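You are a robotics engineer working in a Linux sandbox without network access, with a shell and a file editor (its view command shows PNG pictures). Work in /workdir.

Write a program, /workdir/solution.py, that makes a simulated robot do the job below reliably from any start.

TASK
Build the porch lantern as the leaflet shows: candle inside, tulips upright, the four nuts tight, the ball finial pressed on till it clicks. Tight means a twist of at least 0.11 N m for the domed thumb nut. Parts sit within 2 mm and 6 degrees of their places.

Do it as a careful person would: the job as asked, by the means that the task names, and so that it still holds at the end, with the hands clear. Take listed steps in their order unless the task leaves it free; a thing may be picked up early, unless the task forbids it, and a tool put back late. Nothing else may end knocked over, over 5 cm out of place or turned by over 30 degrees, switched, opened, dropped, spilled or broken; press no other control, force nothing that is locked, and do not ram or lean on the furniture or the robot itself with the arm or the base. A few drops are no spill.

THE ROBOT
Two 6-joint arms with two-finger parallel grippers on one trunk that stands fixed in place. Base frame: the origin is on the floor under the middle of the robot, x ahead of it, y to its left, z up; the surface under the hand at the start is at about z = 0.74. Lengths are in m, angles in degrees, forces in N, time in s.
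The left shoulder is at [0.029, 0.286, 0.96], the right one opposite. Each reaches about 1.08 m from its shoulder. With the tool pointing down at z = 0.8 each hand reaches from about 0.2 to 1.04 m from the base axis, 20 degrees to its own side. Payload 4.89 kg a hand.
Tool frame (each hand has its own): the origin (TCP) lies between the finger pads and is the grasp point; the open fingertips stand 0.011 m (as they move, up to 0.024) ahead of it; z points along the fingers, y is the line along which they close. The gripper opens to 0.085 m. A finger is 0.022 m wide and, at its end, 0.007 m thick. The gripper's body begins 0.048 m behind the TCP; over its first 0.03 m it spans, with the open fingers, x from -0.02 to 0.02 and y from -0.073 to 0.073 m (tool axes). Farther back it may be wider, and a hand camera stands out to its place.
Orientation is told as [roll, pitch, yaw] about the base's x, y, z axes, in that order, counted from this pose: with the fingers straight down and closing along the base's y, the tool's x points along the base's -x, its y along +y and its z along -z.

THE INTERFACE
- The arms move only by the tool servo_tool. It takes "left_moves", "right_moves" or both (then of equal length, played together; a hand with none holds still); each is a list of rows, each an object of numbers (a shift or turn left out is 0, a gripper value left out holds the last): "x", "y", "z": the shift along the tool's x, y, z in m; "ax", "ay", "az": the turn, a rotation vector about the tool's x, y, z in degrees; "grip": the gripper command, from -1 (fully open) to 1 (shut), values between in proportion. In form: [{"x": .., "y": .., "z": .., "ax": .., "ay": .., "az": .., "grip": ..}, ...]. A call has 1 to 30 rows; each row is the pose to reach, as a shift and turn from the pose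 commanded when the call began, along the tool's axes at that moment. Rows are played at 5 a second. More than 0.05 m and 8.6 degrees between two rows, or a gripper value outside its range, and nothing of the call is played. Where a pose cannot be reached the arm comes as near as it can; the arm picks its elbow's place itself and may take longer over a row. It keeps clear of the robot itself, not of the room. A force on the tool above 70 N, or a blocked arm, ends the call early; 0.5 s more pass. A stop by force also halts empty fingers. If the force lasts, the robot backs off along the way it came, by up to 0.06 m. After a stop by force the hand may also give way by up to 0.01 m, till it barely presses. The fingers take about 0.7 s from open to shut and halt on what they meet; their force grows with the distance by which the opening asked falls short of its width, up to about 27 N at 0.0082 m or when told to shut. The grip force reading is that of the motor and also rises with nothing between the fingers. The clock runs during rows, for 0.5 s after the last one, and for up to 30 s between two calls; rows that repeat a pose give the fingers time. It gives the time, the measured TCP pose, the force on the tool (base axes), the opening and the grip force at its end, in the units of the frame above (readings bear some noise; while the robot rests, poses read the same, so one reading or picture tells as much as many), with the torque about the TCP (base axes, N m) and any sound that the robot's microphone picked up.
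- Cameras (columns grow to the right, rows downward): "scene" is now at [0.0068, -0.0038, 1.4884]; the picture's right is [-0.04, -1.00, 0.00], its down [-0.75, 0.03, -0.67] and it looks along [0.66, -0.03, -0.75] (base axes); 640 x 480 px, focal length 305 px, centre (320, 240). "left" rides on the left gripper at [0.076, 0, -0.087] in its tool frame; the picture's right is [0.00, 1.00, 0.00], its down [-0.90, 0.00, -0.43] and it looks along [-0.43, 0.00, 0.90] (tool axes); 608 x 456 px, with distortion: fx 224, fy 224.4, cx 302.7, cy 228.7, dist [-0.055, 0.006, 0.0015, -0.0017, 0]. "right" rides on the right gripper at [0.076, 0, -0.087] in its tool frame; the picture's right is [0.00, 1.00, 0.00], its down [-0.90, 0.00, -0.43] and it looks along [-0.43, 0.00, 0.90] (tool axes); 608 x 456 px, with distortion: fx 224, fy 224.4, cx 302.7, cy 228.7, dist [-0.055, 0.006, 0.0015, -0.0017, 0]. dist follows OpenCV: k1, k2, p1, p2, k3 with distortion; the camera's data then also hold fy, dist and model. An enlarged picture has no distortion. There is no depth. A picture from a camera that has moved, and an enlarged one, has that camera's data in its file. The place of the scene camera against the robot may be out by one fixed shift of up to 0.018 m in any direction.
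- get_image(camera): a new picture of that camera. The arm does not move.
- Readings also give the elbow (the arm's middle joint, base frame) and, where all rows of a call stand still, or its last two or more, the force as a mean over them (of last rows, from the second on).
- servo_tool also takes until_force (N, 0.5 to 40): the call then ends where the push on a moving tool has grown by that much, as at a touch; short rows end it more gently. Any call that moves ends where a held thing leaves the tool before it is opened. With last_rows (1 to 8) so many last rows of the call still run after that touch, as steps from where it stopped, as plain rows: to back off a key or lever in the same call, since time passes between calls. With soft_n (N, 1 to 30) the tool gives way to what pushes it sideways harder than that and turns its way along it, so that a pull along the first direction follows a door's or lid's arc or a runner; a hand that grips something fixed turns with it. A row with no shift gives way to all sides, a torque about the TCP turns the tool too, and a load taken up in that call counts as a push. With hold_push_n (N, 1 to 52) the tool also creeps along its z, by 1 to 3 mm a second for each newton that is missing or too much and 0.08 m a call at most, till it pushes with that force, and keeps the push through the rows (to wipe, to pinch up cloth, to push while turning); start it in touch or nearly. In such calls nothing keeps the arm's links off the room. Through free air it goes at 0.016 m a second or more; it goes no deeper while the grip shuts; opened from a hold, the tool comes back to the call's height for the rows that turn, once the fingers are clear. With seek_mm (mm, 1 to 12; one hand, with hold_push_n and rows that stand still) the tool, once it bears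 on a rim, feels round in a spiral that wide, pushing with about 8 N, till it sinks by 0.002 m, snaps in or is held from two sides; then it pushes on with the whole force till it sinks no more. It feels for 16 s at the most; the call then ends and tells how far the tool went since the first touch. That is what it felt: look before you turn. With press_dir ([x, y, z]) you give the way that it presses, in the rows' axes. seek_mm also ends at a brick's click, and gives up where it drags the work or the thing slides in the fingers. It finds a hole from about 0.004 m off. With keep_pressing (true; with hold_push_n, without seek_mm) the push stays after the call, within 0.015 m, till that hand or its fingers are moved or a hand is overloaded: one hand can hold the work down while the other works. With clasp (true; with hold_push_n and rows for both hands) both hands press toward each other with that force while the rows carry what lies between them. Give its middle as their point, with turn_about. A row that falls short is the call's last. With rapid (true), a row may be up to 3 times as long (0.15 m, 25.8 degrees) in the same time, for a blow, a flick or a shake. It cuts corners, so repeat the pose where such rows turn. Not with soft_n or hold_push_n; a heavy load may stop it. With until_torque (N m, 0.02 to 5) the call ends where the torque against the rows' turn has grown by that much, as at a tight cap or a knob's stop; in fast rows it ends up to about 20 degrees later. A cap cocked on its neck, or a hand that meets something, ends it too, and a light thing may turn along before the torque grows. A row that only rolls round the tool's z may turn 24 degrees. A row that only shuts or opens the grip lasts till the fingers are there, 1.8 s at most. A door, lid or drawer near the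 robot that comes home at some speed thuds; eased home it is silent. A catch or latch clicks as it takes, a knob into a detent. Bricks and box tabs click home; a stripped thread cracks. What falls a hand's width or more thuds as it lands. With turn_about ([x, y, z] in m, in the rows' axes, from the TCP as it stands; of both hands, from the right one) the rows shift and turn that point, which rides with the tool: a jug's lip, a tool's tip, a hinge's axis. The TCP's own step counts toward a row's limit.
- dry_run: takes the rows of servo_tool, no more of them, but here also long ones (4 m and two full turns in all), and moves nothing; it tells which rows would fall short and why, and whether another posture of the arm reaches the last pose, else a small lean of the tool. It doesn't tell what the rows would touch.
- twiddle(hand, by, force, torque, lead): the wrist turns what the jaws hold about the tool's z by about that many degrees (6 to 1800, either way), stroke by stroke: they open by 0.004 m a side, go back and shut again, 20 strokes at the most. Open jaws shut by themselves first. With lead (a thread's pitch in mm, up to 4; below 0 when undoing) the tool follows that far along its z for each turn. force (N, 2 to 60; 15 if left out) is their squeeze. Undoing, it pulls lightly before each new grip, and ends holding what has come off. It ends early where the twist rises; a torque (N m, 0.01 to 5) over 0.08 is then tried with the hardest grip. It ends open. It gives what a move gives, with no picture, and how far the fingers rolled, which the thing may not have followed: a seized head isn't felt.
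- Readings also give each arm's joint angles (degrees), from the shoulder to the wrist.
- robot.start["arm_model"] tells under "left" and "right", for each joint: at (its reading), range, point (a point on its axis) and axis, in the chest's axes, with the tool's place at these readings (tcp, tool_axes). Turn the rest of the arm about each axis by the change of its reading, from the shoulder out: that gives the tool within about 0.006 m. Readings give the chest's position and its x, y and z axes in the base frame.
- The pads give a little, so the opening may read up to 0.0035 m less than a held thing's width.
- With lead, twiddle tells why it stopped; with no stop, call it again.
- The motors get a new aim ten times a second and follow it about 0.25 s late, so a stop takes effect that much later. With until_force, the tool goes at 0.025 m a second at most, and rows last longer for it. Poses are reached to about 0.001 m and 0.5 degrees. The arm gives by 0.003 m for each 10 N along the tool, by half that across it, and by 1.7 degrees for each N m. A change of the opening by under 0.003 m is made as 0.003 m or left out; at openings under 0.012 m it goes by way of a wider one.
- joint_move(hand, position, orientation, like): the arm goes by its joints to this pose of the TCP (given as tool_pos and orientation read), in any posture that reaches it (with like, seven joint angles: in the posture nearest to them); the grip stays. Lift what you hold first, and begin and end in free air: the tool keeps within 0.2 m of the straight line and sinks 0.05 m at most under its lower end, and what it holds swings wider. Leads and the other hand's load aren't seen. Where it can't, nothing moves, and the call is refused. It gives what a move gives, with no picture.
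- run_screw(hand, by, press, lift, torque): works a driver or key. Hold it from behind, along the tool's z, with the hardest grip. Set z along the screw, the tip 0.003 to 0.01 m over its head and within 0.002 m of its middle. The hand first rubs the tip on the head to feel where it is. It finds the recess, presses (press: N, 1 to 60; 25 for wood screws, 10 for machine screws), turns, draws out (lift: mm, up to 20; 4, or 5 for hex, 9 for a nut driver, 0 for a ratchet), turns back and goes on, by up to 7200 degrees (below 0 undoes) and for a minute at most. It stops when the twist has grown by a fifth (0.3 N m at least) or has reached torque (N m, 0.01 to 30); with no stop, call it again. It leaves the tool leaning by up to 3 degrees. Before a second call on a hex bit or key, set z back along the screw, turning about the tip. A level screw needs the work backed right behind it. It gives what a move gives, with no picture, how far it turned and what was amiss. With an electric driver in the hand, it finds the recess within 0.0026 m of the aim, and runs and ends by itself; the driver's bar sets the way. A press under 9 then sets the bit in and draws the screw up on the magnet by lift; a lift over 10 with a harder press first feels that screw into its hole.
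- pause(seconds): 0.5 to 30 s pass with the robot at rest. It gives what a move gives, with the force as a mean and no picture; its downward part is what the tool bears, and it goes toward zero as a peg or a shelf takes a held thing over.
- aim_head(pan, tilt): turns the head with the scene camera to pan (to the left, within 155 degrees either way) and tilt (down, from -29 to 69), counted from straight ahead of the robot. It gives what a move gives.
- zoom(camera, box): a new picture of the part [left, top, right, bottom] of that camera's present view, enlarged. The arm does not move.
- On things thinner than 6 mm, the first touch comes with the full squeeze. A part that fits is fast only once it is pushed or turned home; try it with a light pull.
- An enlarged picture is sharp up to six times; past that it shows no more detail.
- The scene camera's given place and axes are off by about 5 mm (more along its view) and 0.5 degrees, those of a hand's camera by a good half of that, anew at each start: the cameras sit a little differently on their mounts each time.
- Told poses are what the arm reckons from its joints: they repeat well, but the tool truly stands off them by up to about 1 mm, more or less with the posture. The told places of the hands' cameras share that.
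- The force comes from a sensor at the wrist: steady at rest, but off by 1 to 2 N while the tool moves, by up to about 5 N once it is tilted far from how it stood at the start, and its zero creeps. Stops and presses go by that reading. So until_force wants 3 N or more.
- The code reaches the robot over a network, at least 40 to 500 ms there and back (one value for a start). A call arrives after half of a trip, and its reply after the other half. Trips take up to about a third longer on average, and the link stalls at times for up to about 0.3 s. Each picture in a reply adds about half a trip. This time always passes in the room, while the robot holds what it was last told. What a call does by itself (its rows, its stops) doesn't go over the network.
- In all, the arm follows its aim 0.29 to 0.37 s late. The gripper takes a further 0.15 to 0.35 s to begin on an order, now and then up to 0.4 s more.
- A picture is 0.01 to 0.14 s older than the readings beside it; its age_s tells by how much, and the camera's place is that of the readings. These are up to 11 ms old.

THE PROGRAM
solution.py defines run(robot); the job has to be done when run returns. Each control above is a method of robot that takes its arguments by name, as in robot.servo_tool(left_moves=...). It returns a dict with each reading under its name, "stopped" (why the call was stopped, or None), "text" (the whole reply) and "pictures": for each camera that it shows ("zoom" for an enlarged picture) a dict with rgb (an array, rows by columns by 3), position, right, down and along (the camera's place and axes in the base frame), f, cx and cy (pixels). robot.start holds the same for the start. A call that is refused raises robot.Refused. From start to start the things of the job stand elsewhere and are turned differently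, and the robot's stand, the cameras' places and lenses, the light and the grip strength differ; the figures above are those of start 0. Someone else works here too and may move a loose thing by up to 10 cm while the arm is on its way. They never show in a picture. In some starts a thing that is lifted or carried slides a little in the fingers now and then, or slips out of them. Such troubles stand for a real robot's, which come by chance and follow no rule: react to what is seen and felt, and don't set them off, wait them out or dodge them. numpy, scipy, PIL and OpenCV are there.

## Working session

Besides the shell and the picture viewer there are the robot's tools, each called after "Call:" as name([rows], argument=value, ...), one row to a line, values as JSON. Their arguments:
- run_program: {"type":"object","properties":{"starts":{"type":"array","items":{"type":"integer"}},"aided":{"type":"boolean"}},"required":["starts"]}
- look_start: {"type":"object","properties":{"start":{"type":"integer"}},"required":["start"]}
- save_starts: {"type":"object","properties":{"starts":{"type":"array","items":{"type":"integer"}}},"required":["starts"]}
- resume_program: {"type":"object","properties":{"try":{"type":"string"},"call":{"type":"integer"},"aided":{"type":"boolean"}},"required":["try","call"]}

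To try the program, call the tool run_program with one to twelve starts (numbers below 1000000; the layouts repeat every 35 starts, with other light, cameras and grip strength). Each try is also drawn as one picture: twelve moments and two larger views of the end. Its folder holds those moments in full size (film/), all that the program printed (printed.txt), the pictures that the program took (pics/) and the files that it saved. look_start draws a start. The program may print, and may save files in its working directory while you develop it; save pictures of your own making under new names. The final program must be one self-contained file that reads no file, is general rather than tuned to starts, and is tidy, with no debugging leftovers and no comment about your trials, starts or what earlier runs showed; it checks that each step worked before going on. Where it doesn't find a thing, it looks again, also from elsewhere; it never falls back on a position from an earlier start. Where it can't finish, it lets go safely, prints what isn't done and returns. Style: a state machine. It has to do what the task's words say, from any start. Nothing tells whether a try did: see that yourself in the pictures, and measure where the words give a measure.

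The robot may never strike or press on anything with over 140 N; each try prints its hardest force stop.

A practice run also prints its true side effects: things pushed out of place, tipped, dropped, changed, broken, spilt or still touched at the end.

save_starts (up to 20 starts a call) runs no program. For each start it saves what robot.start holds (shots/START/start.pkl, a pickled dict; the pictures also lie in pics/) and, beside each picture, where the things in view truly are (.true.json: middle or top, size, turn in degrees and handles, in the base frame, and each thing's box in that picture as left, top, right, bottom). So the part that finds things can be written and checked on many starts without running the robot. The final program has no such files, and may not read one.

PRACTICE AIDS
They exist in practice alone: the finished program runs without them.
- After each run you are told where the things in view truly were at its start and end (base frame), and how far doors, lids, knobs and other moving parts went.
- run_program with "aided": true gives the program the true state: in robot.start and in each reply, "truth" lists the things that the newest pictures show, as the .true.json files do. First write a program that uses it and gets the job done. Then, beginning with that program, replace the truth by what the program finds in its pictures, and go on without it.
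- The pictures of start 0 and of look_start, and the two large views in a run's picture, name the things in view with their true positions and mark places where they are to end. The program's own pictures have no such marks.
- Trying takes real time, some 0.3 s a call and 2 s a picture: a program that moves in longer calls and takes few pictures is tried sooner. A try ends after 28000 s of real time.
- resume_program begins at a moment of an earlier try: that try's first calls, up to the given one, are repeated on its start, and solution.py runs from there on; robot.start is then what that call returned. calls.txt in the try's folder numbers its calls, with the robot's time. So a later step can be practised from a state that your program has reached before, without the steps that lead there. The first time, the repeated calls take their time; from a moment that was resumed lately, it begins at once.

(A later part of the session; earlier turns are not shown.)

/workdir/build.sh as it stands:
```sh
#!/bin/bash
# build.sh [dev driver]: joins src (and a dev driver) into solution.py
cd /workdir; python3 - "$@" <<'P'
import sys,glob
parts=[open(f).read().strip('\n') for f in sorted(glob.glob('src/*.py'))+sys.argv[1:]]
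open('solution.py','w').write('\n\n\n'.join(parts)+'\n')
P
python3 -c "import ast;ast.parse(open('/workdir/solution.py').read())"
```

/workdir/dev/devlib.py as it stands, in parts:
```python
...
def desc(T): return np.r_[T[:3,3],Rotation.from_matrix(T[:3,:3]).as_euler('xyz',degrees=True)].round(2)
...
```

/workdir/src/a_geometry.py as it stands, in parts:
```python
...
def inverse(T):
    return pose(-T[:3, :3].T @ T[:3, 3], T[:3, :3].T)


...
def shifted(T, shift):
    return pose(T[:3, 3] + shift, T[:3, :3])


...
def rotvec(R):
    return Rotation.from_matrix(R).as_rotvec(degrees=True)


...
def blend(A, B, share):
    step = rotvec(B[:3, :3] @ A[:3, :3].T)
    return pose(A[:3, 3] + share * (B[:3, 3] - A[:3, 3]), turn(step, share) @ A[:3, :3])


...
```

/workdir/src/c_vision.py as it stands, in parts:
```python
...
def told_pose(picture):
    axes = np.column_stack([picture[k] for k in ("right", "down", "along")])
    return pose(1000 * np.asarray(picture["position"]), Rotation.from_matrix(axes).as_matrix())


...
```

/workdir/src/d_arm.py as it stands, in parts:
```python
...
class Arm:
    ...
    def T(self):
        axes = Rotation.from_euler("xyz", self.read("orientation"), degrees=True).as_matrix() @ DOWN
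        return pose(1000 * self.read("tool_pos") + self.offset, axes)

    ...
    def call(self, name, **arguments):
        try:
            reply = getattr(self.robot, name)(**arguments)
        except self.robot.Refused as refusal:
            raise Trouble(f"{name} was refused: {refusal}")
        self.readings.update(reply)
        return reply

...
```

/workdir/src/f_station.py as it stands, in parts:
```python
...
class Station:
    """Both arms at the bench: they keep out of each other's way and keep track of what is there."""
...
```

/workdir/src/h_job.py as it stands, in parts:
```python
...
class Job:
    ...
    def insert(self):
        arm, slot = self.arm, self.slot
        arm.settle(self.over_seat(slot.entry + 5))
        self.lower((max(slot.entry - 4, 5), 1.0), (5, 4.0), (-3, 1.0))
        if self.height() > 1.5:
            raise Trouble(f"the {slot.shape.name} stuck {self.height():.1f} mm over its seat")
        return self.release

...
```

```bash
cd /workdir && cat src/g_plan.py src/h_job.py dev/devlib.py dev/e7.py dev/e8.py dev/off.py
```

```text
# ---------------------------------------------------------------- grips and places

SEAT = PLATE - RECESS
POST_TOP = SEAT + POST_LENGTH
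DECK = POST_TOP + FRAME_THICKNESS
BACK = 50.0         # the last, straight stretch of the way to a part
HOVER = 14.0        # how far over its place a part is held while it is lined up


@dataclass(eq=False)
class Slot:
    shape: Shape
    T: np.ndarray       # the part's seat in the base's frame
    entry: float        # how far over its seat the part first meets the lantern


def leaflet_order():
    """The steps of the leaflet; each is a list of places that may be filled in any order."""
    around = lambda shape, T, entry: [Slot(shape, level(0, 0, 0, 90 * k) @ T, entry) for k in range(4)]
    return [[Slot(HOLDER, level(0, 0, SEAT), RECESS)],
            [Slot(CANDLE, level(0, 0, SEAT + 2), 16)],
            around(POST, level(50, 50, SEAT), ROD_TOP - SEAT),
            around(PANEL, level(0, 50, PLATE), POST_TOP - PLATE),
            [Slot(FRAME, level(0, 0, POST_TOP), ROD_TOP - POST_TOP)],
            around(NUT, level(50, 50, DECK), ROD_TOP - DECK),
            [Slot(ROOF, level(0, 0, DECK - 8), 8)],
            [Slot(FINIAL, level(0, 0, DECK - 8 + 53.2), 8.8)]]


@dataclass
class Hold:
    """Where the fingers take a kind of part."""
    width: float
    gape: float         # the opening on the way in and out
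    height: float       # where the fingers' middle line crosses the part's axis
    depth: float        # how far the fingertips reach past that point
    least_depth: float
    leans: tuple = (0, 15, 30)      # of the fingers to the part's axis, for fitting it; above 0 the camera is low
    aside: tuple = (0,)


HOLDS = {HOLDER: Hold(43.8, 60, 14, 8, 2), CANDLE: Hold(38, 54, 36, 14, 3, (0, 15)),
         POST: Hold(21.7, 36, 108, 16, 1.5, (0, 15, 30, -15, -30)),
         PANEL: Hold(5.2, 20, 104, 16, 8, (0, 15, 30, 45, -15, -30)),
         FRAME: Hold(35, 50, 10, 16, 5, (0,), (49.5, -49.5)), NUT: Hold(16.2, 27, 10, 7, 0.5, (0,)),
         ROOF: Hold(17.9, 32, 50, 9, 4), FINIAL: Hold(20.6, 31, 18.4, 9, 3.5)}


@dataclass
class Grip:
    T: np.ndarray       # the tool's pose in the part's frame
    width: float
    gape: float


def grips(thing, leans, floor):
    """Ways to take a part as it rests, with the fingertips just off the floor."""
    hold, round_grip = HOLDS[thing.shape], thing.shape.spin == 0 or thing.shape is ROOF
    spins = range(0, 360, 15 if round_grip and thing.tilt < 45 else 180 if thing.shape is PANEL else 90)
    out = []
    for lean, spin, aside in itertools.product(leans, spins, hold.aside):
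        axes = upright(spin) @ turn(Y, -lean)
        across, closing, along = (thing.T[:3, :3] @ axes)[2]
        if along > -0.35 or abs(closing) > 0.45:
            continue
        height, cosine, sine = hold.height, np.cos(np.radians(lean)), abs(np.sin(np.radians(lean)))
        for _ in range(2):
            centre = turn(Z, spin) @ (0, aside, height)
            room = apply(thing.T, centre)[2] - floor - 1.0 - 11 * abs(across) - (hold.width / 2 + 7) * abs(closing)
            depth = min(hold.depth - (11 * sine if thing.shape is ROOF else 0), room / -along)
            if abs(lean) < 75 and thing.shape is not FRAME:
                height = max(hold.height, 1.0 + depth * cosine + 11 * sine)
        if depth >= hold.least_depth:
            out.append(Grip(pose(centre + (depth - fingertip(hold.width)) * axes[:, 2], axes), hold.width, hold.gape))
    return out


def end_grips(thing, floor):
    """Ways to take a small lying part by its two ends."""
    out, length = [], 2 * thing.shape.middle[2]
    heading = np.degrees(np.arctan2(thing.T[1, 2], thing.T[0, 2]))
    for lean, side in itertools.product((0, 20, -20, 38, -38), (-90, 90)):
        axes = upright(heading + side) @ turn(Y, -lean)
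        depth = (thing.middle[2] - floor - 1.0 - 11 * abs(axes[2, 0])) / -axes[2, 2]
        T = pose(thing.middle + (depth - fingertip(length)) * axes[:, 2], axes)
        out.append(Grip(inverse(thing.T) @ T, length, length + 13))
    return out


def spun(shape, T, step=15):
    """All the poses that put a part in the same place."""
    return [T @ level(0, 0, 0, spin) for spin in range(0, 360, shape.spin or step)]


@dataclass
class Plan:
    arm: Arm
    thing: Thing
    grip: Grip
    goal: np.ndarray        # the part's pose when it is let go
    slot: Slot = None       # None if the part is only set down, to be taken anew
    worth: float = 0.0


class Planner:
    """Chooses the arm, the grip and the way to put a part, so that nothing is touched."""

    def __init__(self, station, thing):
        self.station, self.bench, self.thing, self.hold = station, station.bench, thing, HOLDS[thing.shape]
        things, room = self.bench.things(thing), self.bench.room()
        self.things, self.room = Bodies(things), Bodies(room)
        self.all = {arm: Bodies(things + room + station.other(arm).parts(station.other(arm).home)) for arm in station.arms}

    def ease(self, arm, grip, part, back=0.0):
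        """How well a hand keeps clear at the part, on its way there and while it lifts the part; None if it doesn't."""
        T, bottom = part @ grip.T, Thing(self.thing.shape, part).bottom
        hand = lambda P, sweep=None: Bodies(arm.hand(P, grip.gape), sweep)
        if hand(T).clearance(self.room, 0.3, 0.3) < 0.3 or hand(T).clearance(self.things, 1.0, 1.0) < 1.0:
            return None
        rise, raised = max(self.bench.skyline() + 16 - bottom, 60) * Z, shifted(T, 6 * Z)
        space = hand(raised, rise).clearance(self.things, 10.0, 2.0)
        if back and T[2, 2] > -0.999:
            space = hand(raised, -back * T[:3, 2]).clearance(self.things, space, 2.0)
            space = hand(moved(T, z=-back), rise).clearance(self.things, space, 2.0)
        if space < 2.0:
            return None
        for P in (T, moved(T, z=-back), shifted(T, rise)):
            links = arm.links(P)
            if links is None or Bodies(links + [(WRIST, P)]).clearance(self.all[arm], 16.0, 16.0) < 16.0:
                return None
        across = max(0.0, arm.sign * (self.bench.mat[1, 3] - T[1, 3]))
        return space - abs(arm.chain.solve(T)[0][5]) / 120 - norm((T[:3, 3] - arm.chain.points[0])[:2]) / 200 - across / 50

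    def takes(self, arms, leans, T=None):
        """The clear grips with their worth, the best first; with no leans, those by the ends."""
        thing, out = self.thing if T is None else Thing(self.thing.shape, T), []
        floor = float(self.bench.floor(thing.middle + circle(14, 0, count=8)).max())
        for arm, grip in itertools.product(arms, grips(thing, leans, floor) if leans else end_grips(thing, floor)):
            ease = self.ease(arm, grip, thing.T, BACK)
            if ease is not None:
                out.append((ease, arm, grip))
        return sorted(out, key=lambda take: -take[0])

    def puts(self, arm, grip, goals):
        """The part's goal poses that are clear for a grip, with their worth, the best first."""
        eases = [(self.ease(arm, grip, goal), goal) for goal in goals]
        return sorted((put for put in eases if put[0] is not None), key=lambda put: -put[0])

    def fitting(self, arms, slot):
        """A plan that takes the part straight to its slot."""
        if self.thing.tilt > 40:
            return None
        for lean in self.hold.leans:
            plans = []
            for ease, arm, grip in self.takes(arms, [lean]):
                if len(plans) < 8 and (slot.shape.spin or all(plan.arm is not arm for plan in plans)):
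                    for more, goal in self.puts(arm, grip, spun(slot.shape, self.bench.base @ slot.T))[:1]:
                        plans.append(Plan(arm, self.thing, grip, goal, slot, ease + more - abs(lean) / 3))
            if plans:
                return max(plans, key=lambda plan: plan.worth)
        return None

    def raising_leans(self):
        """The leans with which a lying part can be stood up, the best first."""
        return (-65, -72) if self.thing.shape is ROOF else (-55, -62, 40, -48, -68, 33)

    def setting_down(self, arm, grip, tilt):
        """A pose on a free spot of the mat in which a held part can be left, and taken again for its next move."""
        shape, arms = self.thing.shape, self.station.arms
        for spot in self.bench.free_spots(self.thing):
            rests = [shifted(resting(shape, tilt, heading), spot) for heading in range(0, 360, 30)]
            for ease, goal in self.puts(arm, grip, rests):
                again = self.takes(arms, self.raising_leans()[:1] if tilt else [0], goal)
                if again and again[0][0] > 0:
                    return ease, goal
        return None

    def staging(self, arms):
        """A plan that stands the part up on a free spot or, where it is too cramped for that, moves it there."""
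        lying = LYING.get(self.thing.shape, 90.0)
        if self.thing.tilt < 40:
            rounds = [((0, 15, -15, 30, -30), 0.0)]
        elif self.thing.tilt > 150:
            rounds = [((135, -135, 125, -125, 145, -145), lying)]
        else:
            rounds = [((lean,), 0.0) for lean in self.raising_leans()]
            rounds += [((lean, -lean), lying) for lean in (90, 75, 105, 120)]
            rounds += [((), lying)] * (self.thing.shape in SMALL)
        for rank, (leans, tilt) in enumerate(rounds):
            for ease, arm, grip in self.takes(arms, leans)[:4]:
                put = self.setting_down(arm, grip, tilt)
                if put:
                    return Plan(arm, self.thing, grip, put[1], None, ease + put[0] - 100 - 3 * rank)
        return None

    def plan(self, arms, slot):
        return self.fitting(arms, slot) or self.staging(arms)
# ---------------------------------------------------------------- the job

TOUCH = 4.0     # N


class Job:
    """The state machine. Each state is a method that returns the next one."""

    def __init__(self, robot):
        self.station = Station(robot)
        self.bench = self.station.bench
        self.steps = leaflet_order()
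        self.slot = self.plan = None

    @property
    def arm(self):
        return self.plan.arm

    @property
    def held(self):
        """The part in the hand, where it is now."""
        return Thing(self.arm.held.shape, self.arm.T @ self.arm.held.T)

    def survey(self):
        self.station.find_mat()
        self.station.survey()
        return self.choose

    def choose(self):
        """Picks the next place to fill, and the part that is handiest for it."""
        self.steps = [step for step in self.steps if step]
        if not self.steps:
            return None
        self.slot = max(self.steps[0], key=lambda slot: (self.bench.base @ slot.T)[0, 3])
        things = [thing for thing in self.bench.loose if thing.shape is self.slot.shape]
        plans = [Planner(self.station, thing).plan(self.station.arms, self.slot) for thing in things]
        plans = [plan for plan in plans if plan]
        if not plans:
            raise Trouble(f"no way to take a {self.slot.shape.name}")
        self.plan = max(plans, key=lambda plan: plan.worth)
        return self.locate

    def locate(self):
        """Measures the part with the hand that is to take it: from above, and then from just before it."""
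        station, arm, thing = self.station, self.station.employ(self.arm), self.plan.thing
        yaw = yaw_of(thing.T @ self.plan.grip.T) + 180 - yaw_of(self.bench.mat)
        views = [station.peer(arm, thing, yaw)]
        station.measure(views, thing)
        self.plan = Planner(station, thing).plan([arm], self.slot)
        if self.plan is None:
            raise Trouble(f"no way to take the {thing.shape.name}")
        take = thing.T @ self.plan.grip.T
        arm.set_opening(self.plan.grip.gape)
        station.travel(arm, moved(take, z=-BACK))
        views.append(arm.look(around(thing, 8)))
        before = thing.T
        station.measure(views, thing)
        note("locate", thing.shape.name, desc(before), desc(thing.T))
        return self.grasp

    def grasp(self):
        arm, thing, grip = self.arm, self.plan.thing, self.plan.grip
        take = thing.T @ grip.T
        arm.settle(moved(take, z=-BACK))
        if arm.play(arm.line(moved(take, z=-4), 4.0) + arm.line(take, 1.5, moved(take, z=-4)) + [take], until_force=TOUCH):
            raise Trouble(f"the fingers met something on the way to the {thing.shape.name}")
        arm.shut_on(grip.width)
        note("grasp", arm.opening, grip.width, arm.force, desc(inverse(take) @ arm.T))
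        if abs(arm.opening - grip.width + 1) > 3.5:
            raise Trouble(f"the fingers missed the {thing.shape.name}")
        self.bench.loose.remove(thing)
        arm.held = Thing(thing.shape, inverse(arm.T) @ thing.T)
        arm.go(shifted(arm.T, 30 * Z), 10)
        self.station.measure_held(arm)
        return self.carry if self.plan.slot else self.set_down

    def carry(self):
        arm, slot = self.arm, self.slot
        seat = self.bench.base @ slot.T
        grip = Grip(inverse(arm.held.T), self.plan.grip.width, self.plan.grip.gape)
        puts = Planner(self.station, self.held).puts(arm, grip, spun(slot.shape, seat) if slot.shape is not POST else [seat])
        if not puts:
            raise Trouble(f"no way to put the {slot.shape.name}")
        self.plan.goal = inverse(self.bench.base) @ puts[0][1]
        self.station.travel(arm, self.over_seat(slot.entry + HOVER))
        return self.align

    def over_seat(self, height):
        """The tool pose that has the held part at a height over its seat."""
        return shifted(self.bench.base @ self.plan.goal, height * Z) @ inverse(self.arm.held.T)

    def align(self):
        """Looks at the part and its place together, until the part hangs right over it."""
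        arm, slot = self.arm, self.slot
        for _ in range(4):
            self.station.measure_both(arm, shifted(self.bench.base @ slot.T, slot.entry * Z))
            goal = self.over_seat(slot.entry + HOVER)
            off = gap(self.held.T, goal @ arm.held.T)
            note("align", off)
            if off[0] < 0.6 and off[1] < 0.5:
                return self.insert
            arm.settle(goal)
        raise Trouble(f"the {slot.shape.name} could not be lined up")

    def height(self):
        return float(self.held.T[2, 3] - (self.bench.base @ self.slot.T)[2, 3])

    def lower(self, *stretches, **options):
        """Lowers the held part through (height over its seat, step) till it touches."""
        poses, start = [], self.arm.T
        for height, step in stretches:
            if self.over_seat(height)[2, 3] < start[2, 3]:
                poses += self.arm.line(self.over_seat(height), step, start)
                start = poses[-1]
        stop = self.arm.play(poses + [start], until_force=TOUCH, **options)
        note("lower", stop, round(self.height(), 2), self.arm.force, self.arm.read("torque"))
        return stop

    def insert(self):
        arm, slot = self.arm, self.slot
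        arm.settle(self.over_seat(slot.entry + 5))
        self.lower((max(slot.entry - 4, 5), 1.0), (5, 4.0), (-3, 1.0))
        if self.height() > 1.5:
            raise Trouble(f"the {slot.shape.name} stuck {self.height():.1f} mm over its seat")
        return self.release

    def let_go(self):
        arm = self.arm
        arm.go(shifted(arm.T, 0.7 * Z))
        arm.set_opening(self.plan.grip.gape)
        arm.held = None
        arm.go(shifted(arm.T, 45 * Z), 10)

    def release(self):
        self.let_go()
        self.bench.fitted.append(Thing(self.slot.shape, self.slot.T))
        self.steps[0].remove(self.slot)
        return self.choose

    def set_down(self):
        arm, goal = self.arm, self.plan.goal
        above = lambda height: shifted(goal, height * Z) @ inverse(arm.held.T)
        self.station.travel(arm, above(25))
        self.station.measure_held(arm)
        arm.settle(above(6))
        stop = arm.play(arm.line(above(-3), 0.8), until_force=3.0)
        note("down", stop, self.held.bottom - self.bench.mat[2, 3], arm.force)
        shape = arm.held.shape
        self.let_go()
        self.bench.add(shape, unspun(shape, goal))
        return self.choose
import pickle,time as _time,copyreg,io,base64,zlib,traceback
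_SH={s.name:s for s in (BASE,HOLDER,CANDLE,POST,PANEL,FRAME,NUT,ROOF,FINIAL,MAT,LEAFLET)}
class _P(pickle.Pickler):
    def persistent_id(self,o):
        if isinstance(o,Shape) and _SH.get(o.name) is o: return ('shape',o.name)
        if o is _ROBOT[0] and o is not None: return ('robot',)
        if isinstance(o,type) and globals().get(o.__name__) is o: return ('cls',o.__name__)
        if isinstance(o,View): return ('view',{k:(v if k!='cache' else {}) for k,v in o.__dict__.items()})
        if isinstance(o,np.ndarray) and o.dtype==np.uint8 and o.ndim==3: return ('img',cv2.imencode('.png',o)[1].tobytes() if _KEEP[0] else o.shape)
class _U(pickle.Unpickler):
    def persistent_load(self,p):
        if p[0]=='shape': return _SH[p[1]]
        if p[0]=='robot': return _ROBOT[0]
        if p[0]=='cls': return globals()[p[1]]
        if p[0]=='img': return cv2.imdecode(np.frombuffer(p[1],np.uint8),1) if isinstance(p[1],bytes) else np.zeros(p[1],np.uint8)
        if p[0]=='view':
            v=View.__new__(View); v.__dict__.update(p[1]); return v
_ROBOT=[None]; _KEEP=[True]
def dump(o,name,images=True):
    _KEEP[0]=images
    with open(name,'wb') as f: _P(f).dump(o)
def load(name): return _U(open(name,'rb') if isinstance(name,str) else io.BytesIO(name)).load()
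def desc(T): return np.r_[T[:3,3],Rotation.from_matrix(T[:3,:3]).as_euler('xyz',degrees=True)].round(2)
np.set_printoptions(precision=2,suppress=True,linewidth=200)
def note(*a): print('  .',*[round(x,2) if isinstance(x,float) else (tuple(round(v,2) for v in x) if isinstance(x,tuple) else x) for x in a])
_N=[0]; _KEPT=[]
def keep(views,items,others=()):
    if _ROBOT[0] is None: return
    for v in views:
        im=v.rgb[:,:,::-1].copy()
        for sh,T in items:
            for p in outline(v,sh,T,others)[1]: cv2.circle(im,(int(round(p[0]*16)),int(round(p[1]*16))),12,(255,0,255),-1,cv2.LINE_AA,4)
        cv2.imwrite(f'k{_N[0]:03d}_{items[0][0].name}.jpg',im); _N[0]+=1
class Counting:
    def __init__(s,r): s.r=r; s.start=r.start; s.Refused=r.Refused; s.n=0; s.last={}
    def __getattr__(s,name):
        f=getattr(s.r,name)
        def g(**k):
            s.n+=1; out=f(**k); s.last=out
            if out.get('sound') or 'sound' in out['text']: print('  SOUND',name,[l for l in out['text'].split('\n') if 'sound' in l])
            return out
        return g
def drive(robot,until=None,ckpt=None):
    robot=Counting(robot); _ROBOT[0]=robot
    if ckpt:
        job,name,robot.n,_N[0]=load(zlib.decompress(base64.b64decode(ckpt))); state=getattr(job,name)
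    else: job=Job(robot); state=job.survey
    while state:
        print(f'[{robot.n} t={job.station.readings["time"]:.0f} k{_N[0]}] {state.__name__}',job.slot.shape.name if job.slot else '',job.plan.arm.side if job.plan else '')
        if state.__name__ in('choose','align','insert','tighten','press','set_down'): 
            job.station.readings.pop('pictures',None); job.station.readings.pop('truth',None)
            dump((job,state.__name__,robot.n,_N[0]),f'ck{robot.n:04d}_{state.__name__}.pkl',False)
        if until and until(job,state): break
        try: state=job.advance(state) if hasattr(job,'advance') else state()
        except Trouble as e: print('TROUBLE',e); break
    return job
def run(robot):
    drive(robot,lambda job,st: st.__name__=='choose' and len(job.bench.fitted)>=11)
def run(robot):
    S=Station(robot); a=S.arms[0]; T0=a.T
    def show(tag,g): print(tag,round(S.readings['time'],2),desc(inverse(g)@a.T),a.force)
    for goal,step in((shifted(T0,(0,-150,-40)),40),(shifted(T0,(0,-150,-70)),10),(shifted(T0,(2,-149,-70)),10),(shifted(T0,(2.5,-149,-70.5)),10),(shifted(T0,(2.5,-149,-70.5))@pose(axes=turn(Y,0.5)),10),(shifted(T0,(0,-100,-70))@pose(axes=turn(Z,60)),30)):
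        a.go(goal,step); show('moved',goal)
        for k in range(3): a.call('pause',seconds=0.5); show('   pause',goal)
        a.call('get_image',camera='left'); show('   image',goal)
        a.play([a.T]*2); show('   still',goal)
        a.go(goal); show('   again',goal)
    print(S.readings['text'])
    for w in(50,20,5,0,30):
        a.play([a.T]*2,w); print(w,a.opening,S.readings['time'],a.read('grip_force')); a.call('pause',seconds=0.5); print('  ',a.opening)
import sys,glob,pickle,os
sys.path.insert(0,'/workdir')
from mont import mont
for _f in sorted(glob.glob('/workdir/src/*.py'))+['/workdir/dev/devlib.py']: exec(compile(open(_f).read(),_f,'exec'))
def draw(view,items,scale=1,others=()):
    im=cv2.resize(view.rgb[:,:,::-1],None,fx=scale,fy=scale,interpolation=cv2.INTER_CUBIC).copy()
    for sh,T in items:
        l,px,n=outline(view,sh,T,others)
        for p in px:
            q=(p+.5)*scale-.5; cv2.circle(im,(int(round(q[0]*16)),int(round(q[1]*16))),14,(255,0,255),-1,cv2.LINE_AA,4)
    return im
```

View /workdir/start0/pics/000_scene.png

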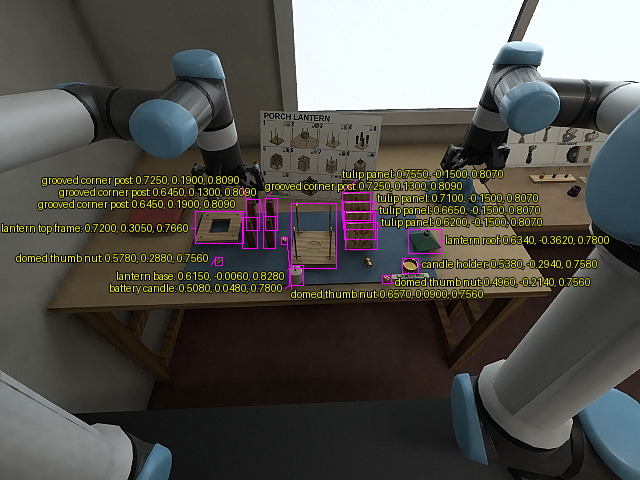

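```bash
cd /workdir && ls runs | tail -12; cat runs/011*/printed.txt | head -80; echo; cat runs/010_start22/printed.txt | tail -70
```

```text
007_start22
007_start4
008_start22
009_start0
009_start13
009_start2
009_start22
009_start4
009_start5
010_start0
010_start22
011_start22
moved 1.8 [ 0.  -0.5 -0.2  0.   0.   0. ] [-0.2  0.7  0.8]
   pause 2.9 [-0.1 -0.3 -0.3  0.   0.   0. ] [-0.1  0.2  0.5]
   pause 4.1 [-0.1 -0.3 -0.3  0.   0.   0. ] [0.  0.3 0.3]
   pause 5.2 [-0.1 -0.3 -0.3  0.   0.   0. ] [0.1 0.5 0.7]
   image 5.2 [-0.1 -0.3 -0.3  0.   0.   0. ] [0.1 0.5 0.7]
   still 6.5 [-0.1 -0.3 -0.3  0.   0.   0. ] [-0.4  0.3  0.3]
   again 7.7 [-0.1 -0.3 -0.3  0.   0.   0. ] [0.  0.2 0.6]
moved 9.4 [0.  0.6 0.7 0.  0.  0. ] [-0.8 -0.3 -0.1]
   pause 10.5 [0.1 0.6 0.5 0.  0.  0. ] [-0.6 -0.2  0.1]
   pause 11.6 [0.1 0.6 0.6 0.  0.  0. ] [-0.7 -0.1 -0.5]
   pause 12.7 [0.1 0.6 0.6 0.  0.  0. ] [-0.9 -0.1  0. ]
   image 12.7 [0.1 0.6 0.6 0.  0.  0. ] [-0.9 -0.1  0. ]
   still 14.0 [0.1 0.6 0.5 0.  0.  0. ] [-0.9 -0.5 -0.5]
   again 15.2 [ 0.  -0.2 -0.5  0.   0.   0. ] [-0.8  0.   0. ]
moved 16.3 [0.1 0.2 0.3 0.  0.  0. ] [-0.9 -0.1 -0.3]
   pause 17.4 [0.1 0.1 0.4 0.  0.  0. ] [-0.5 -0.2 -0.1]
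   pause 18.5 [0.1 0.1 0.4 0.  0.  0. ] [-0.8 -0.2  0. ]
   pause 19.6 [0.1 0.1 0.4 0.  0.  0. ] [-0.7 -0.2 -0.7]
   image 19.6 [0.1 0.1 0.4 0.  0.  0. ] [-0.7 -0.2 -0.7]
   still 20.9 [0.1 0.1 0.4 0.  0.  0. ] [-0.8  0.  -0.1]
   again 22.1 [0.1 0.1 0.4 0.  0.  0. ] [-0.9  0.  -0.2]
moved 23.2 [-0.3  0.2 -0.2  0.   0.   0. ] [-0.5  0.   0. ]
   pause 24.3 [-0.2  0.1 -0.3  0.   0.   0. ] [-0.8  0.1  0. ]
   pause 25.4 [-0.2  0.1 -0.3  0.   0.   0. ] [-0.5  0.1 -0.2]
   pause 26.5 [-0.2  0.1 -0.3  0.   0.   0. ] [-0.5  0.  -0.4]
   image 26.5 [-0.2  0.1 -0.3  0.   0.   0. ] [-0.5  0.  -0.4]
   still 27.8 [-0.2  0.1 -0.3  0.   0.   0. ] [-0.7  0.4 -0.1]
   again 28.9 [-0.2  0.1 -0.3  0.   0.   0. ] [-0.2  0.1  0.2]
moved 30.1 [ 0.7   0.1  -0.19  0.    0.    0.  ] [-0.6  0.1  0.2]
   pause 31.2 [ 0.7  -0.   -0.19  0.    0.    0.  ] [-0.5 -0.2 -0.1]
   pause 32.2 [ 0.7  -0.   -0.19  0.    0.    0.  ] [-0.4  0.   0.3]
   pause 33.3 [ 0.7  -0.   -0.19  0.    0.    0.  ] [-0.7  0.   0.1]
   image 33.3 [ 0.7  -0.   -0.19  0.    0.    0.  ] [-0.7  0.   0.1]
   still 34.6 [ 0.7  -0.   -0.19  0.    0.    0.  ] [-0.7  0.4  0.2]
   again 35.8 [-0.21  0.1   0.9   0.    0.    0.  ] [-0.5  0.3  0. ]
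moved 38.5 [-0.12 -0.19 -0.1   0.1   0.   -0.1 ] [-0.1 -0.1  0.2]
   pause 39.6 [-0.12 -0.19  0.    0.1   0.   -0.1 ] [-0.7 -0.1  0. ]
   pause 40.7 [-0.12 -0.19  0.    0.1   0.   -0.1 ] [-0.3 -0.5  0.4]
   pause 41.8 [-0.12 -0.19  0.    0.1   0.   -0.1 ] [-0.2  0.2  0.3]
   image 41.8 [-0.12 -0.19  0.    0.1   0.   -0.1 ] [-0.2  0.2  0.3]
   still 43.1 [-0.12 -0.19  0.    0.1   0.   -0.1 ] [-0.3 -0.1  0.6]
   again 44.4 [-0.12 -0.19  0.    0.1   0.   -0.1 ] [0.  0.  0.1]
time: 44.4
left_tool_pos: [0.5312, 0.0784, 1.0222]
left_orientation: [-0.1, 0.0, -59.9]
left_ft_force: [0.0, 0.0, 0.1]
left_torque: [-0.01, 0.0, -0.02]
left_opening: 0.0851
left_grip_force: 0.0
left_joint angles: [22.6, 12.3, 0.0, 94.1, 106.3, 89.9, -37.3]
left_elbow: [0.1409, 0.379, 1.3751]
right_tool_pos: [0.6665, -0.3946, 1.0028]
right_orientation: [0.0, 0.0, 0.0]
right_ft_force: [-0.1, 0.1, 0.3]
right_torque: [0.0, -0.02, 0.0]
right_opening: 0.0851
right_grip_force: 0.1
right_joint angles: [-10.4, 16.4, 0.0, 91.9, 108.3, 90.0, -10.3]
right_elbow: [0.179, -0.4349, 1.3679]
left joints allow a turn about the tool's z of: [130.0, -210.0]
chest position: [-0.0, 0.0, 0.96]
chest axes: [[1.0, 0.0, 0.0], [0.0, 1.0, 0.0], [0.0, 0.0, 1.0]]
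head pan, tilt: [-6.2, 50.3]
50 50.4 46.1 0.1
   50.4
20 20.5 49.0 0.1
   20.5
5 4.4 51.6 0.0
   4.4
0 0.0 54.2 19.5
   0.0
30 29.9 56.9 0.1
   29.9

[83 t=175 k16] choose holder right
[83 t=175 k16] locate candle left
  . measure candle [429.98  25.16 746.89   0.    18.62 179.41] 0.79 0.91 108
  . measure candle [429.95  25.33 746.94   0.    18.46 179.74] 0.74 0.9 213
  . locate candle [429.98  25.16 746.89   0.    18.62 179.41] [429.95  25.33 746.94   0.    18.46 179.74]
[90 t=196 k19] grasp candle left
  . grasp 37.5 38 [-0.8 -0.5  0.6] [-0.25 -0.08 -0.34  0.08  0.01  0.02]
  . held [-0.39 -0.45  0.13  0.28  0.11 -0.  ] 0.78 0.9 77
[98 t=210 k20] carry candle left
[99 t=214 k20] align candle left
  . held [ 0.51 -0.73  0.07  0.08 -0.13 -0.  ] 0.79 0.94 81
  . lantern [ 0.35 -0.34  0.15 -0.04  0.04  0.11] 0.83 0.87 304
  . align (1.16, 0.16)
  . held [ 0.25  0.04 -0.12 -0.06  0.08  0.  ] 0.77 0.93 80
  . lantern [-0.04 -0.23  0.07 -0.02  0.04  0.03] 0.84 0.85 317
  . align (0.94, 0.31)
  . held [ 0.06 -0.01 -0.29  0.02 -0.01 -0.  ] 0.77 0.92 81
  . lantern [-0.1   0.19  0.09 -0.    0.04  0.01] 0.84 0.85 305
  . align (0.43, 0.3)
[111 t=222 k29] insert candle left
  . lower stopped in row 20 (left hand): the force on the tool changed by as much as was asked; the commanded pose now lies on the row's line, as far along as the tool got 1.33 [-0.3  0.4  0.7] [-0.06 -0.03  0.02]
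[115 t=231 k29] release candle left
[118 t=236 k29] choose candle left
[118 t=236 k29] locate post left
  . measure post [594.7   79.   749.81   0.03  -0.    89.9 ] 0.88 1.0 118
  . measure post [594.87  79.03 750.03   0.04  -0.02  89.33] 0.83 1.0 238
  . locate post [594.7   79.   749.81   0.03  -0.    89.9 ] [594.87  79.03 750.03   0.04  -0.02  89.33]
[123 t=248 k32] grasp post left
  . grasp 22.1 21.7 [-0.4  0.   0.4] [ 0.35  0.12 -1.22  0.02 -0.04 -0.27]
  . held [-1.11 -1.03  1.02 -0.32  0.23 -0.01] 0.87 0.93 81
[131 t=260 k33] carry post left
[132 t=266 k33] align post left
  . held [-1.75  1.29  0.97  0.1   0.14 -0.5 ] 0.89 0.95 82
  . lantern [ 0.28 -0.07  1.33  0.17 -0.12 -0.2 ] 0.75 0.8 604
  . align (2.98, 1.08)
  . held [-0.57 -0.36  0.17 -0.02  0.12 -0.15] 0.9 0.97 82
  . lantern [ 0.16  0.49  0.36  0.19 -0.13 -0.01] 0.75 0.81 598
  . align (0.79, 0.16)
  . held [ 0.2   0.12  0.36 -0.05  0.04 -0.1 ] 0.89 0.97 82
  . lantern [ 0.49  0.97 -0.14  0.21 -0.12 -0.  ] 0.75 0.81 600
  . align (0.97, 0.66)
  . held [-0.17  0.12 -0.32  0.    0.01 -0.12] 0.89 0.94 82
  . lantern [ 0.3   0.15  0.23  0.19 -0.12 -0.01] 0.75 0.81 600
  . align (0.13, 0.48)
[149 t=278 k45] insert post left
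  . lower None -2.89 [-0.5 -1.9  1.1] [ 0.07 -0.09  0.01]
[154 t=294 k45] release post left
[157 t=298 k45] choose post left
[157 t=298 k45] locate post left
  . measure post [595.12 139.01 749.8   -0.04  -0.03 179.53] 0.9 1.0 120
  . measure post [594.87 138.96 750.09  -0.07  -0.05 179.64] 0.86 0.96 239
  . locate post [595.12 139.01 749.8   -0.04  -0.03 179.53] [594.87 138.96 750.09  -0.07  -0.05 179.64]
[161 t=308 k48] grasp post left
  . grasp 22.1 21.7 [-1.3  0.2  0.6] [-0.01  0.93  0.44  0.05  0.23  0.04]
  . held [-1.57  0.76  1.35  0.28  0.33  0.02] 0.87 0.96 79
[169 t=321 k49] carry post left
[170 t=327 k49] align post left
  . held [ 0.87 -0.65  0.75 -0.11  0.21  0.07] 0.88 0.84 84
  . lantern [ 0.57  1.24 -2.07  0.01  0.07  0.74] 0.81 0.81 541
  . align (4.48, 1.23)
  . held [-0.19 -0.17  0.22  0.04 -0.06  0.06] 0.87 0.91 83
  . lantern [ 0.09  0.09 -0.17  0.01  0.05  0.01] 0.81 0.82 555
  . align (1.03, 0.23)
  . held [-0.18 -0.19 -0.08 -0.06  0.    0.  ] 0.87 0.89 84
  . lantern [-0.23 -0.03 -0.11  0.    0.08 -0.01] 0.81 0.81 531
  . align (0.68, 0.35)
  . held [ 0.16  0.12  0.06 -0.06  0.01 -0.14] 0.88 0.88 84
  . lantern [-0.19 -0.08  0.11  0.    0.05  0.01] 0.81 0.81 560
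  . align (1.14, 0.46)
TROUBLE the post could not be lined up
```

```bash
cd /workdir && ls runs/010_start22 | tr '\n' ' '; cat mont.py; python3 - <<'P'
import sys
sys.path.insert(0,'.')
import cv2,glob,numpy as np
fs=[glob.glob(f'runs/010_start22/k{n:03d}_*.jpg')[0] for n in (32,33,36,39)]
ims=[cv2.imread(f) for f in fs]; print([i.shape for i in ims])
cv2.imwrite('tmp/m.png',np.vstack([np.hstack(ims[:2]),np.hstack(ims[2:])]))
P
```

```text
calls.txt ck0045_choose.pkl ck0059_align.pkl ck0076_insert.pkl ck0083_choose.pkl ck0099_align.pkl ck0111_insert.pkl ck0118_choose.pkl ck0132_align.pkl ck0149_insert.pkl ck0157_choose.pkl ck0170_align.pkl film film.png k000_holder.jpg k001_holder.jpg k002_holder.jpg k003_holder.jpg k004_holder.jpg k005_base.jpg k006_base.jpg k007_holder.jpg k008_base.jpg k009_base.jpg k010_holder.jpg k011_base.jpg k012_base.jpg k013_holder.jpg k014_base.jpg k015_base.jpg k016_candle.jpg k017_candle.jpg k018_candle.jpg k019_candle.jpg k020_candle.jpg k021_base.jpg k022_base.jpg k023_candle.jpg k024_base.jpg k025_base.jpg k026_candle.jpg k027_base.jpg k028_base.jpg k029_post.jpg k030_post.jpg k031_post.jpg k032_post.jpg k033_post.jpg k034_base.jpg k035_base.jpg k036_post.jpg k037_base.jpg k038_base.jpg k039_post.jpg k040_base.jpg k041_base.jpg k042_post.jpg k043_base.jpg k044_base.jpg k045_post.jpg k046_post.jpg k047_post.jpg k048_post.jpg k049_post.jpg k050_base.jpg k051_base.jpg k052_post.jpg k053_base.jpg k054_base.jpg k055_post.jpg k056_base.jpg k057_base.jpg k058_post.jpg k059_base.jpg k060_base.jpg pics printed.txt solution.py import sys, cv2, numpy as np
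def mont(files,out,cols=2,scale=1.0,crop=None):
    ims=[cv2.imread(f) if isinstance(f,str) else f for f in files]
    if crop: ims=[i[crop[1]:crop[3],crop[0]:crop[2]] for i in ims]
    if scale!=1: ims=[cv2.resize(i,None,fx=scale,fy=scale,interpolation=cv2.INTER_AREA if scale<1 else cv2.INTER_CUBIC) for i in ims]
    h=max(i.shape[0] for i in ims); w=max(i.shape[1] for i in ims)
    rows=(len(ims)+cols-1)//cols
    o=np.zeros((rows*h,cols*w,3),np.uint8)
    for k,i in enumerate(ims):
        r,c=divmod(k,cols); o[r*h:r*h+i.shape[0],c*w:c*w+i.shape[1]]=i
        if isinstance(files[k],str):
            p=files[k].split('/'); t=p[-1][:-4] if len(p)<3 else p[-3][-10:]+'/'+p[-1][:-4]
            cv2.putText(o,t,(c*w+3,r*h+12),0,0.4,(0,255,255),1)
    cv2.imwrite(out,o)
if __name__=='__main__':
    mont(sys.argv[4:],sys.argv[1],int(sys.argv[2]),float(sys.argv[3]))
[(454, 608, 3), (454, 608, 3), (454, 608, 3), (454, 608, 3)]
```

View /workdir/tmp/m.png

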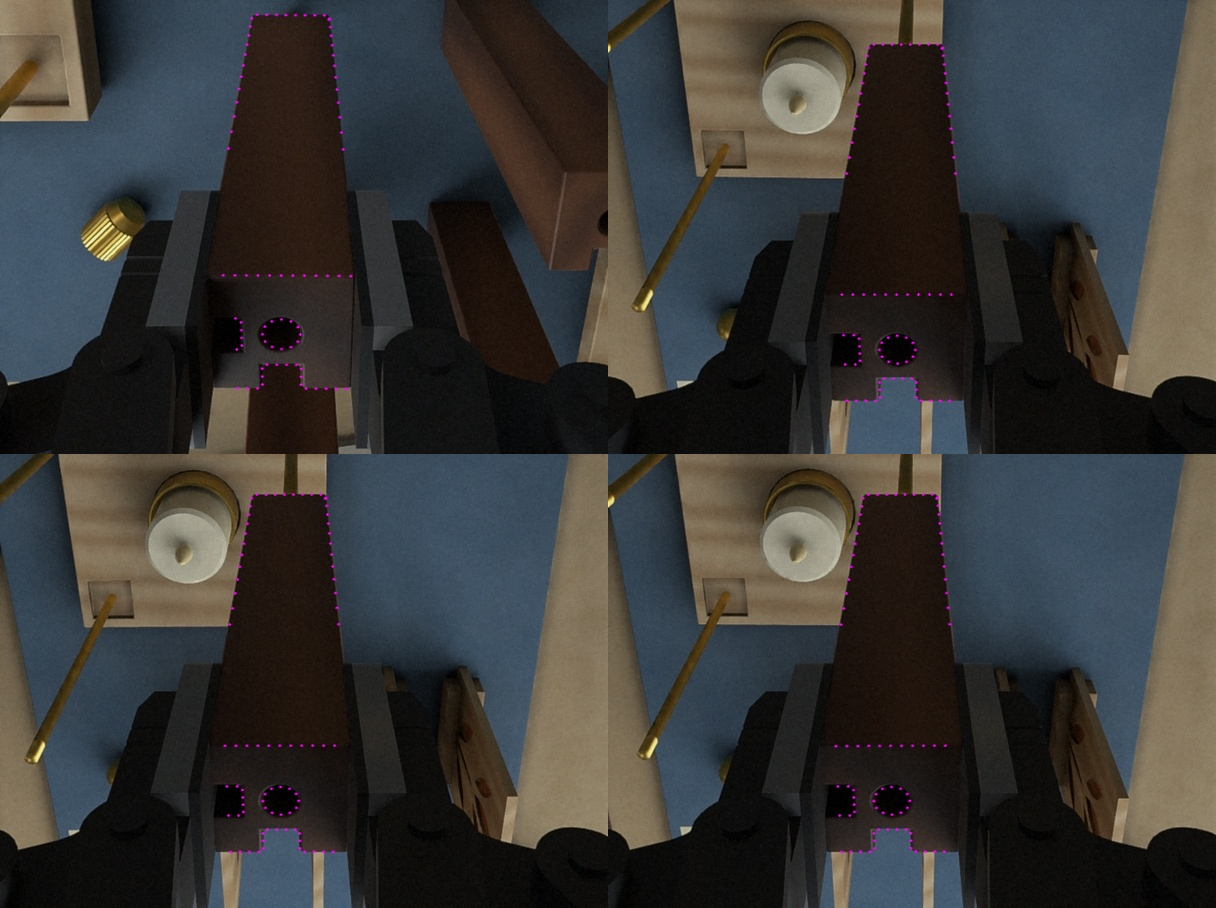

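```bash
cd /workdir && cat > dev/e8.py <<'P'
def run(robot):
    S=Station(robot); a=S.arms[0]; C=[a.T]; T0=a.T
    def mv(tag,goal,n,hold=1,**o):
        rows=[]
        for k in list(range(1,n+1))+[n]*hold:
            step=inverse(C[0])@blend(C[0],goal,k/n)
            rows.append(dict(zip(("x","y","z","ax","ay","az"),map(float,np.r_[step[:3,3]/1000,rotvec(step[:3,:3])]))))
        a.call('servo_tool',left_moves=rows,**o); C[0]=goal
        d0=a.T[:3,3]-goal[:3,3]
        a.call('pause',seconds=0.5); d1=a.T[:3,3]-goal[:3,3]
        print(tag,d0,d1,round(S.readings['time'],1))
    G=shifted(T0,(50,-150,-60)); mv('far',G,5)
    r=a.call('zoom',camera='left',box=[100,100,300,250]); print(list(r.keys())); print(r['text']); print(desc(told_pose(r['pictures']['zoom'])@inverse(a.mount)),desc(a.T), r['pictures']['zoom'].keys())
    for rep in range(2):
        for d in(X,-X,Y,-Y,Z,-Z):
            mv(f'  away {d}',shifted(G,-4*d),2); mv(f'back {d}',G,2)
    for k in range(1,7): mv('down2',shifted(G,-2*k*Z),2)
    for k in range(1,9): mv('x.25',shifted(G,(0.25*k,0,-12)),1)
    for k in range(1,9): mv('y.25',shifted(G,(2,0.25*k,-12)),1)
    for k in range(3):
        mv('up',G,2); mv('down slow',shifted(G,-12*Z),12,until_force=4)
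P
./build.sh dev/devlib.py dev/e8.py
```

```text
(no output)
```

Call:
run_program(starts=[22], aided=true)

```text
start 22: the program ran to its end; ended at 133 s after 107 calls; force stops 0; side effects: none; picture: runs/012_start22/film.png
truly, at the start (base frame, m): lantern base middle [0.554, -0.05, 0.828], turned 180.0 degrees; candle holder middle [0.497, -0.33, 0.758], turned 162.0 degrees; battery candle middle [0.42, 0.026, 0.776], turned 110.0 degrees; grooved corner post middle [0.595, 0.08, 0.809], turned -90.0 degrees; tulip panel middle [0.57, -0.2, 0.807], turned -90.0 degrees; grooved corner post middle [0.675, 0.08, 0.809], turned -90.0 degrees; tulip panel middle [0.615, -0.2, 0.807], turned -90.0 degrees; grooved corner post middle [0.595, 0.14, 0.809], turned 0.0 degrees; tulip panel middle [0.66, -0.2, 0.807], turned -90.0 degrees; grooved corner post middle [0.675, 0.14, 0.809], turned 0.0 degrees; tulip panel middle [0.705, -0.2, 0.807], turned -90.0 degrees; lantern top frame middle [0.67, 0.255, 0.766], turned -90.0 degrees; lantern roof middle [0.758, -0.362, 0.779], turned -41.0 degrees; domed thumb nut middle [0.538, -0.245, 0.756], turned -53.0 degrees; domed thumb nut middle [0.669, 0.018, 0.756], turned 45.0 degrees; domed thumb nut middle [0.548, 0.136, 0.756], turned 80.0 degrees
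truly, at the end (base frame, m): lantern base middle [0.554, -0.05, 0.828], turned 180.0 degrees; candle holder middle [0.497, -0.33, 0.758], turned 162.0 degrees; battery candle middle [0.42, 0.026, 0.776], turned 110.0 degrees; grooved corner post middle [0.595, 0.08, 0.809], turned -90.0 degrees; tulip panel middle [0.57, -0.2, 0.807], turned -90.0 degrees; grooved corner post middle [0.675, 0.08, 0.809], turned -90.0 degrees; tulip panel middle [0.615, -0.2, 0.807], turned -90.0 degrees; grooved corner post middle [0.595, 0.14, 0.809], turned 0.0 degrees; tulip panel middle [0.66, -0.2, 0.807], turned -90.0 degrees; grooved corner post middle [0.675, 0.14, 0.809], turned 0.0 degrees; tulip panel middle [0.705, -0.2, 0.807], turned -90.0 degrees; lantern top frame middle [0.67, 0.255, 0.766], turned -90.0 degrees; lantern roof middle [0.758, -0.362, 0.779], turned -41.0 degrees; domed thumb nut middle [0.538, -0.245, 0.756], turned -53.0 degrees; domed thumb nut middle [0.669, 0.018, 0.756], turned 45.0 degrees; domed thumb nut middle [0.548, 0.136, 0.756], turned 80.0 degrees
 -0. -0.] [-0.2  0.3 -0.1] [-0.2  0.3 -0.2] 13.0
  away [0. 1. 0.] [-0.6  0.2 -0.2] [-0.6  0.3 -0.1] 15.4
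back [0. 1. 0.] [-0.1  0.1 -0.2] [-0.2  0.1 -0.2] 17.8
  away [-0. -1. -0.] [ 0.4 -0.1  0. ] [ 0.3 -0.1 -0.2] 20.3
back [-0. -1. -0.] [-0.2  0.2 -0.1] [-0.1  0.2  0. ] 22.7
  away [0. 0. 1.] [-0.1  0.3  0.4] [-0.1  0.3  0.5] 25.1
back [0. 0. 1.] [-0.2  0.2  0.2] [-0.2  0.2  0.1] 27.6
  away [-0. -0. -1.] [ 0.2  0.2 -0.2] [ 0.3  0.2 -0.3] 30.1
back [-0. -0. -1.] [0.  0.1 0. ] [0.  0.1 0.1] 32.5
  away [1. 0. 0.] [ 0.  -0.   0.4] [ 0.  -0.   0.3] 34.9
back [1. 0. 0.] [-0.2 -0.4  0.2] [-0.2 -0.5  0.3] 37.3
  away [-1. -0. -0.] [-0.1 -0.1  0.1] [-0.2 -0.1  0.2] 39.8
back [-1. -0. -0.] [-0.3 -0.6  0.3] [-0.3 -0.6  0.2] 42.2
  away [0. 1. 0.] [-0.3  0.5  0.2] [-0.3  0.5  0.3] 44.6
back [0. 1. 0.] [-0.2 -0.6  0.2] [-0.2 -0.6  0.1] 47.1
  away [-0. -1. -0.] [ 0.5 -0.3  0.1] [ 0.5 -0.4  0. ] 49.5
back [-0. -1. -0.] [ 0.  -0.2  0.1] [ 0.1 -0.1  0.2] 52.0
  away [0. 0. 1.] [ 0.  -0.3  0.3] [-0.1 -0.3  0.4] 54.4
back [0. 0. 1.] [ 0.  -0.2  0.3] [ 0.  -0.2  0.2] 56.8
  away [-0. -0. -1.] [-0.1 -0.3  0. ] [-0.1 -0.3 -0.1] 59.3
back [-0. -0. -1.] [-0.1 -0.3  0.1] [-0.1 -0.3  0.2] 61.7
down2 [ 0.  -0.3  0. ] [ 0.  -0.3  0.1] 64.2
down2 [-0.2 -0.  -0.1] [-0.2 -0.   0. ] 66.6
down2 [-0.1 -0.3 -0.1] [-0.1 -0.3  0. ] 69.0
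down2 [ 0.1 -0.3  0.3] [ 0.1 -0.3  0.4] 71.5
down2 [ 0.  -0.2  0.2] [ 0.  -0.2  0.3] 74.0
down2 [-0.1 -0.3  0.3] [-0.1 -0.3  0.4] 76.4
x.25 [-0.35 -0.3   0.3 ] [-0.35 -0.3   0.4 ] 78.7
x.25 [-0.6 -0.3  0.3] [-0.6 -0.3  0.4] 80.9
x.25 [-0.85 -0.3   0.3 ] [-0.85 -0.3   0.4 ] 83.1
x.25 [ 0.  -0.3  0.4] [-0.1 -0.3  0.5] 85.4
x.25 [-0.35 -0.3   0.5 ] [-0.35 -0.3   0.4 ] 87.6
x.25 [-0.6 -0.3  0.4] [-0.6 -0.3  0.5] 89.9
x.25 [-0.85 -0.3   0.5 ] [-0.85 -0.3   0.4 ] 92.1
x.25 [-1.1 -0.3  0.5] [-1.1 -0.3  0.4] 94.3
y.25 [-1.1  -0.55  0.5 ] [-1.1  -0.65  0.4 ] 96.6
y.25 [-0.6  0.3  0.4] [-0.6  0.3  0.3] 98.8
y.25 [-0.7   0.05  0.4 ] [-0.7   0.05  0.4 ] 101.0
y.25 [-0.7 -0.2  0.4] [-0.6 -0.2  0.4] 103.3
y.25 [-0.7  -0.45  0.4 ] [-0.6  -0.45  0.4 ] 105.5
y.25 [-0.7 -0.7  0.4] [-0.7 -0.7  0.4] 107.7
y.25 [-0.8  -0.15  0.5 ] [-0.8  -0.25  0.4 ] 110.0
y.25 [-0.8 -0.5  0.4] [-0.8 -0.5  0.4] 112.2
up [-1.  -0.4  0. ] [-0.9 -0.3 -0.2] 114.6
down slow [-0.5 -0.3  0.5] [-0.5 -0.3  0.5] 119.0
up [-0.6 -0.5  0.1] [-0.6 -0.5  0. ] 121.5
down slow [-0.3 -0.4 -0.1] [-0.3 -0.4  0. ] 125.9
up [-0.6 -0.3  0.3] [-0.6 -0.3  0.1] 128.3
down slow [-0.3 -0.5  0.4] [-0.3 -0.5  0.5] 132.8
```

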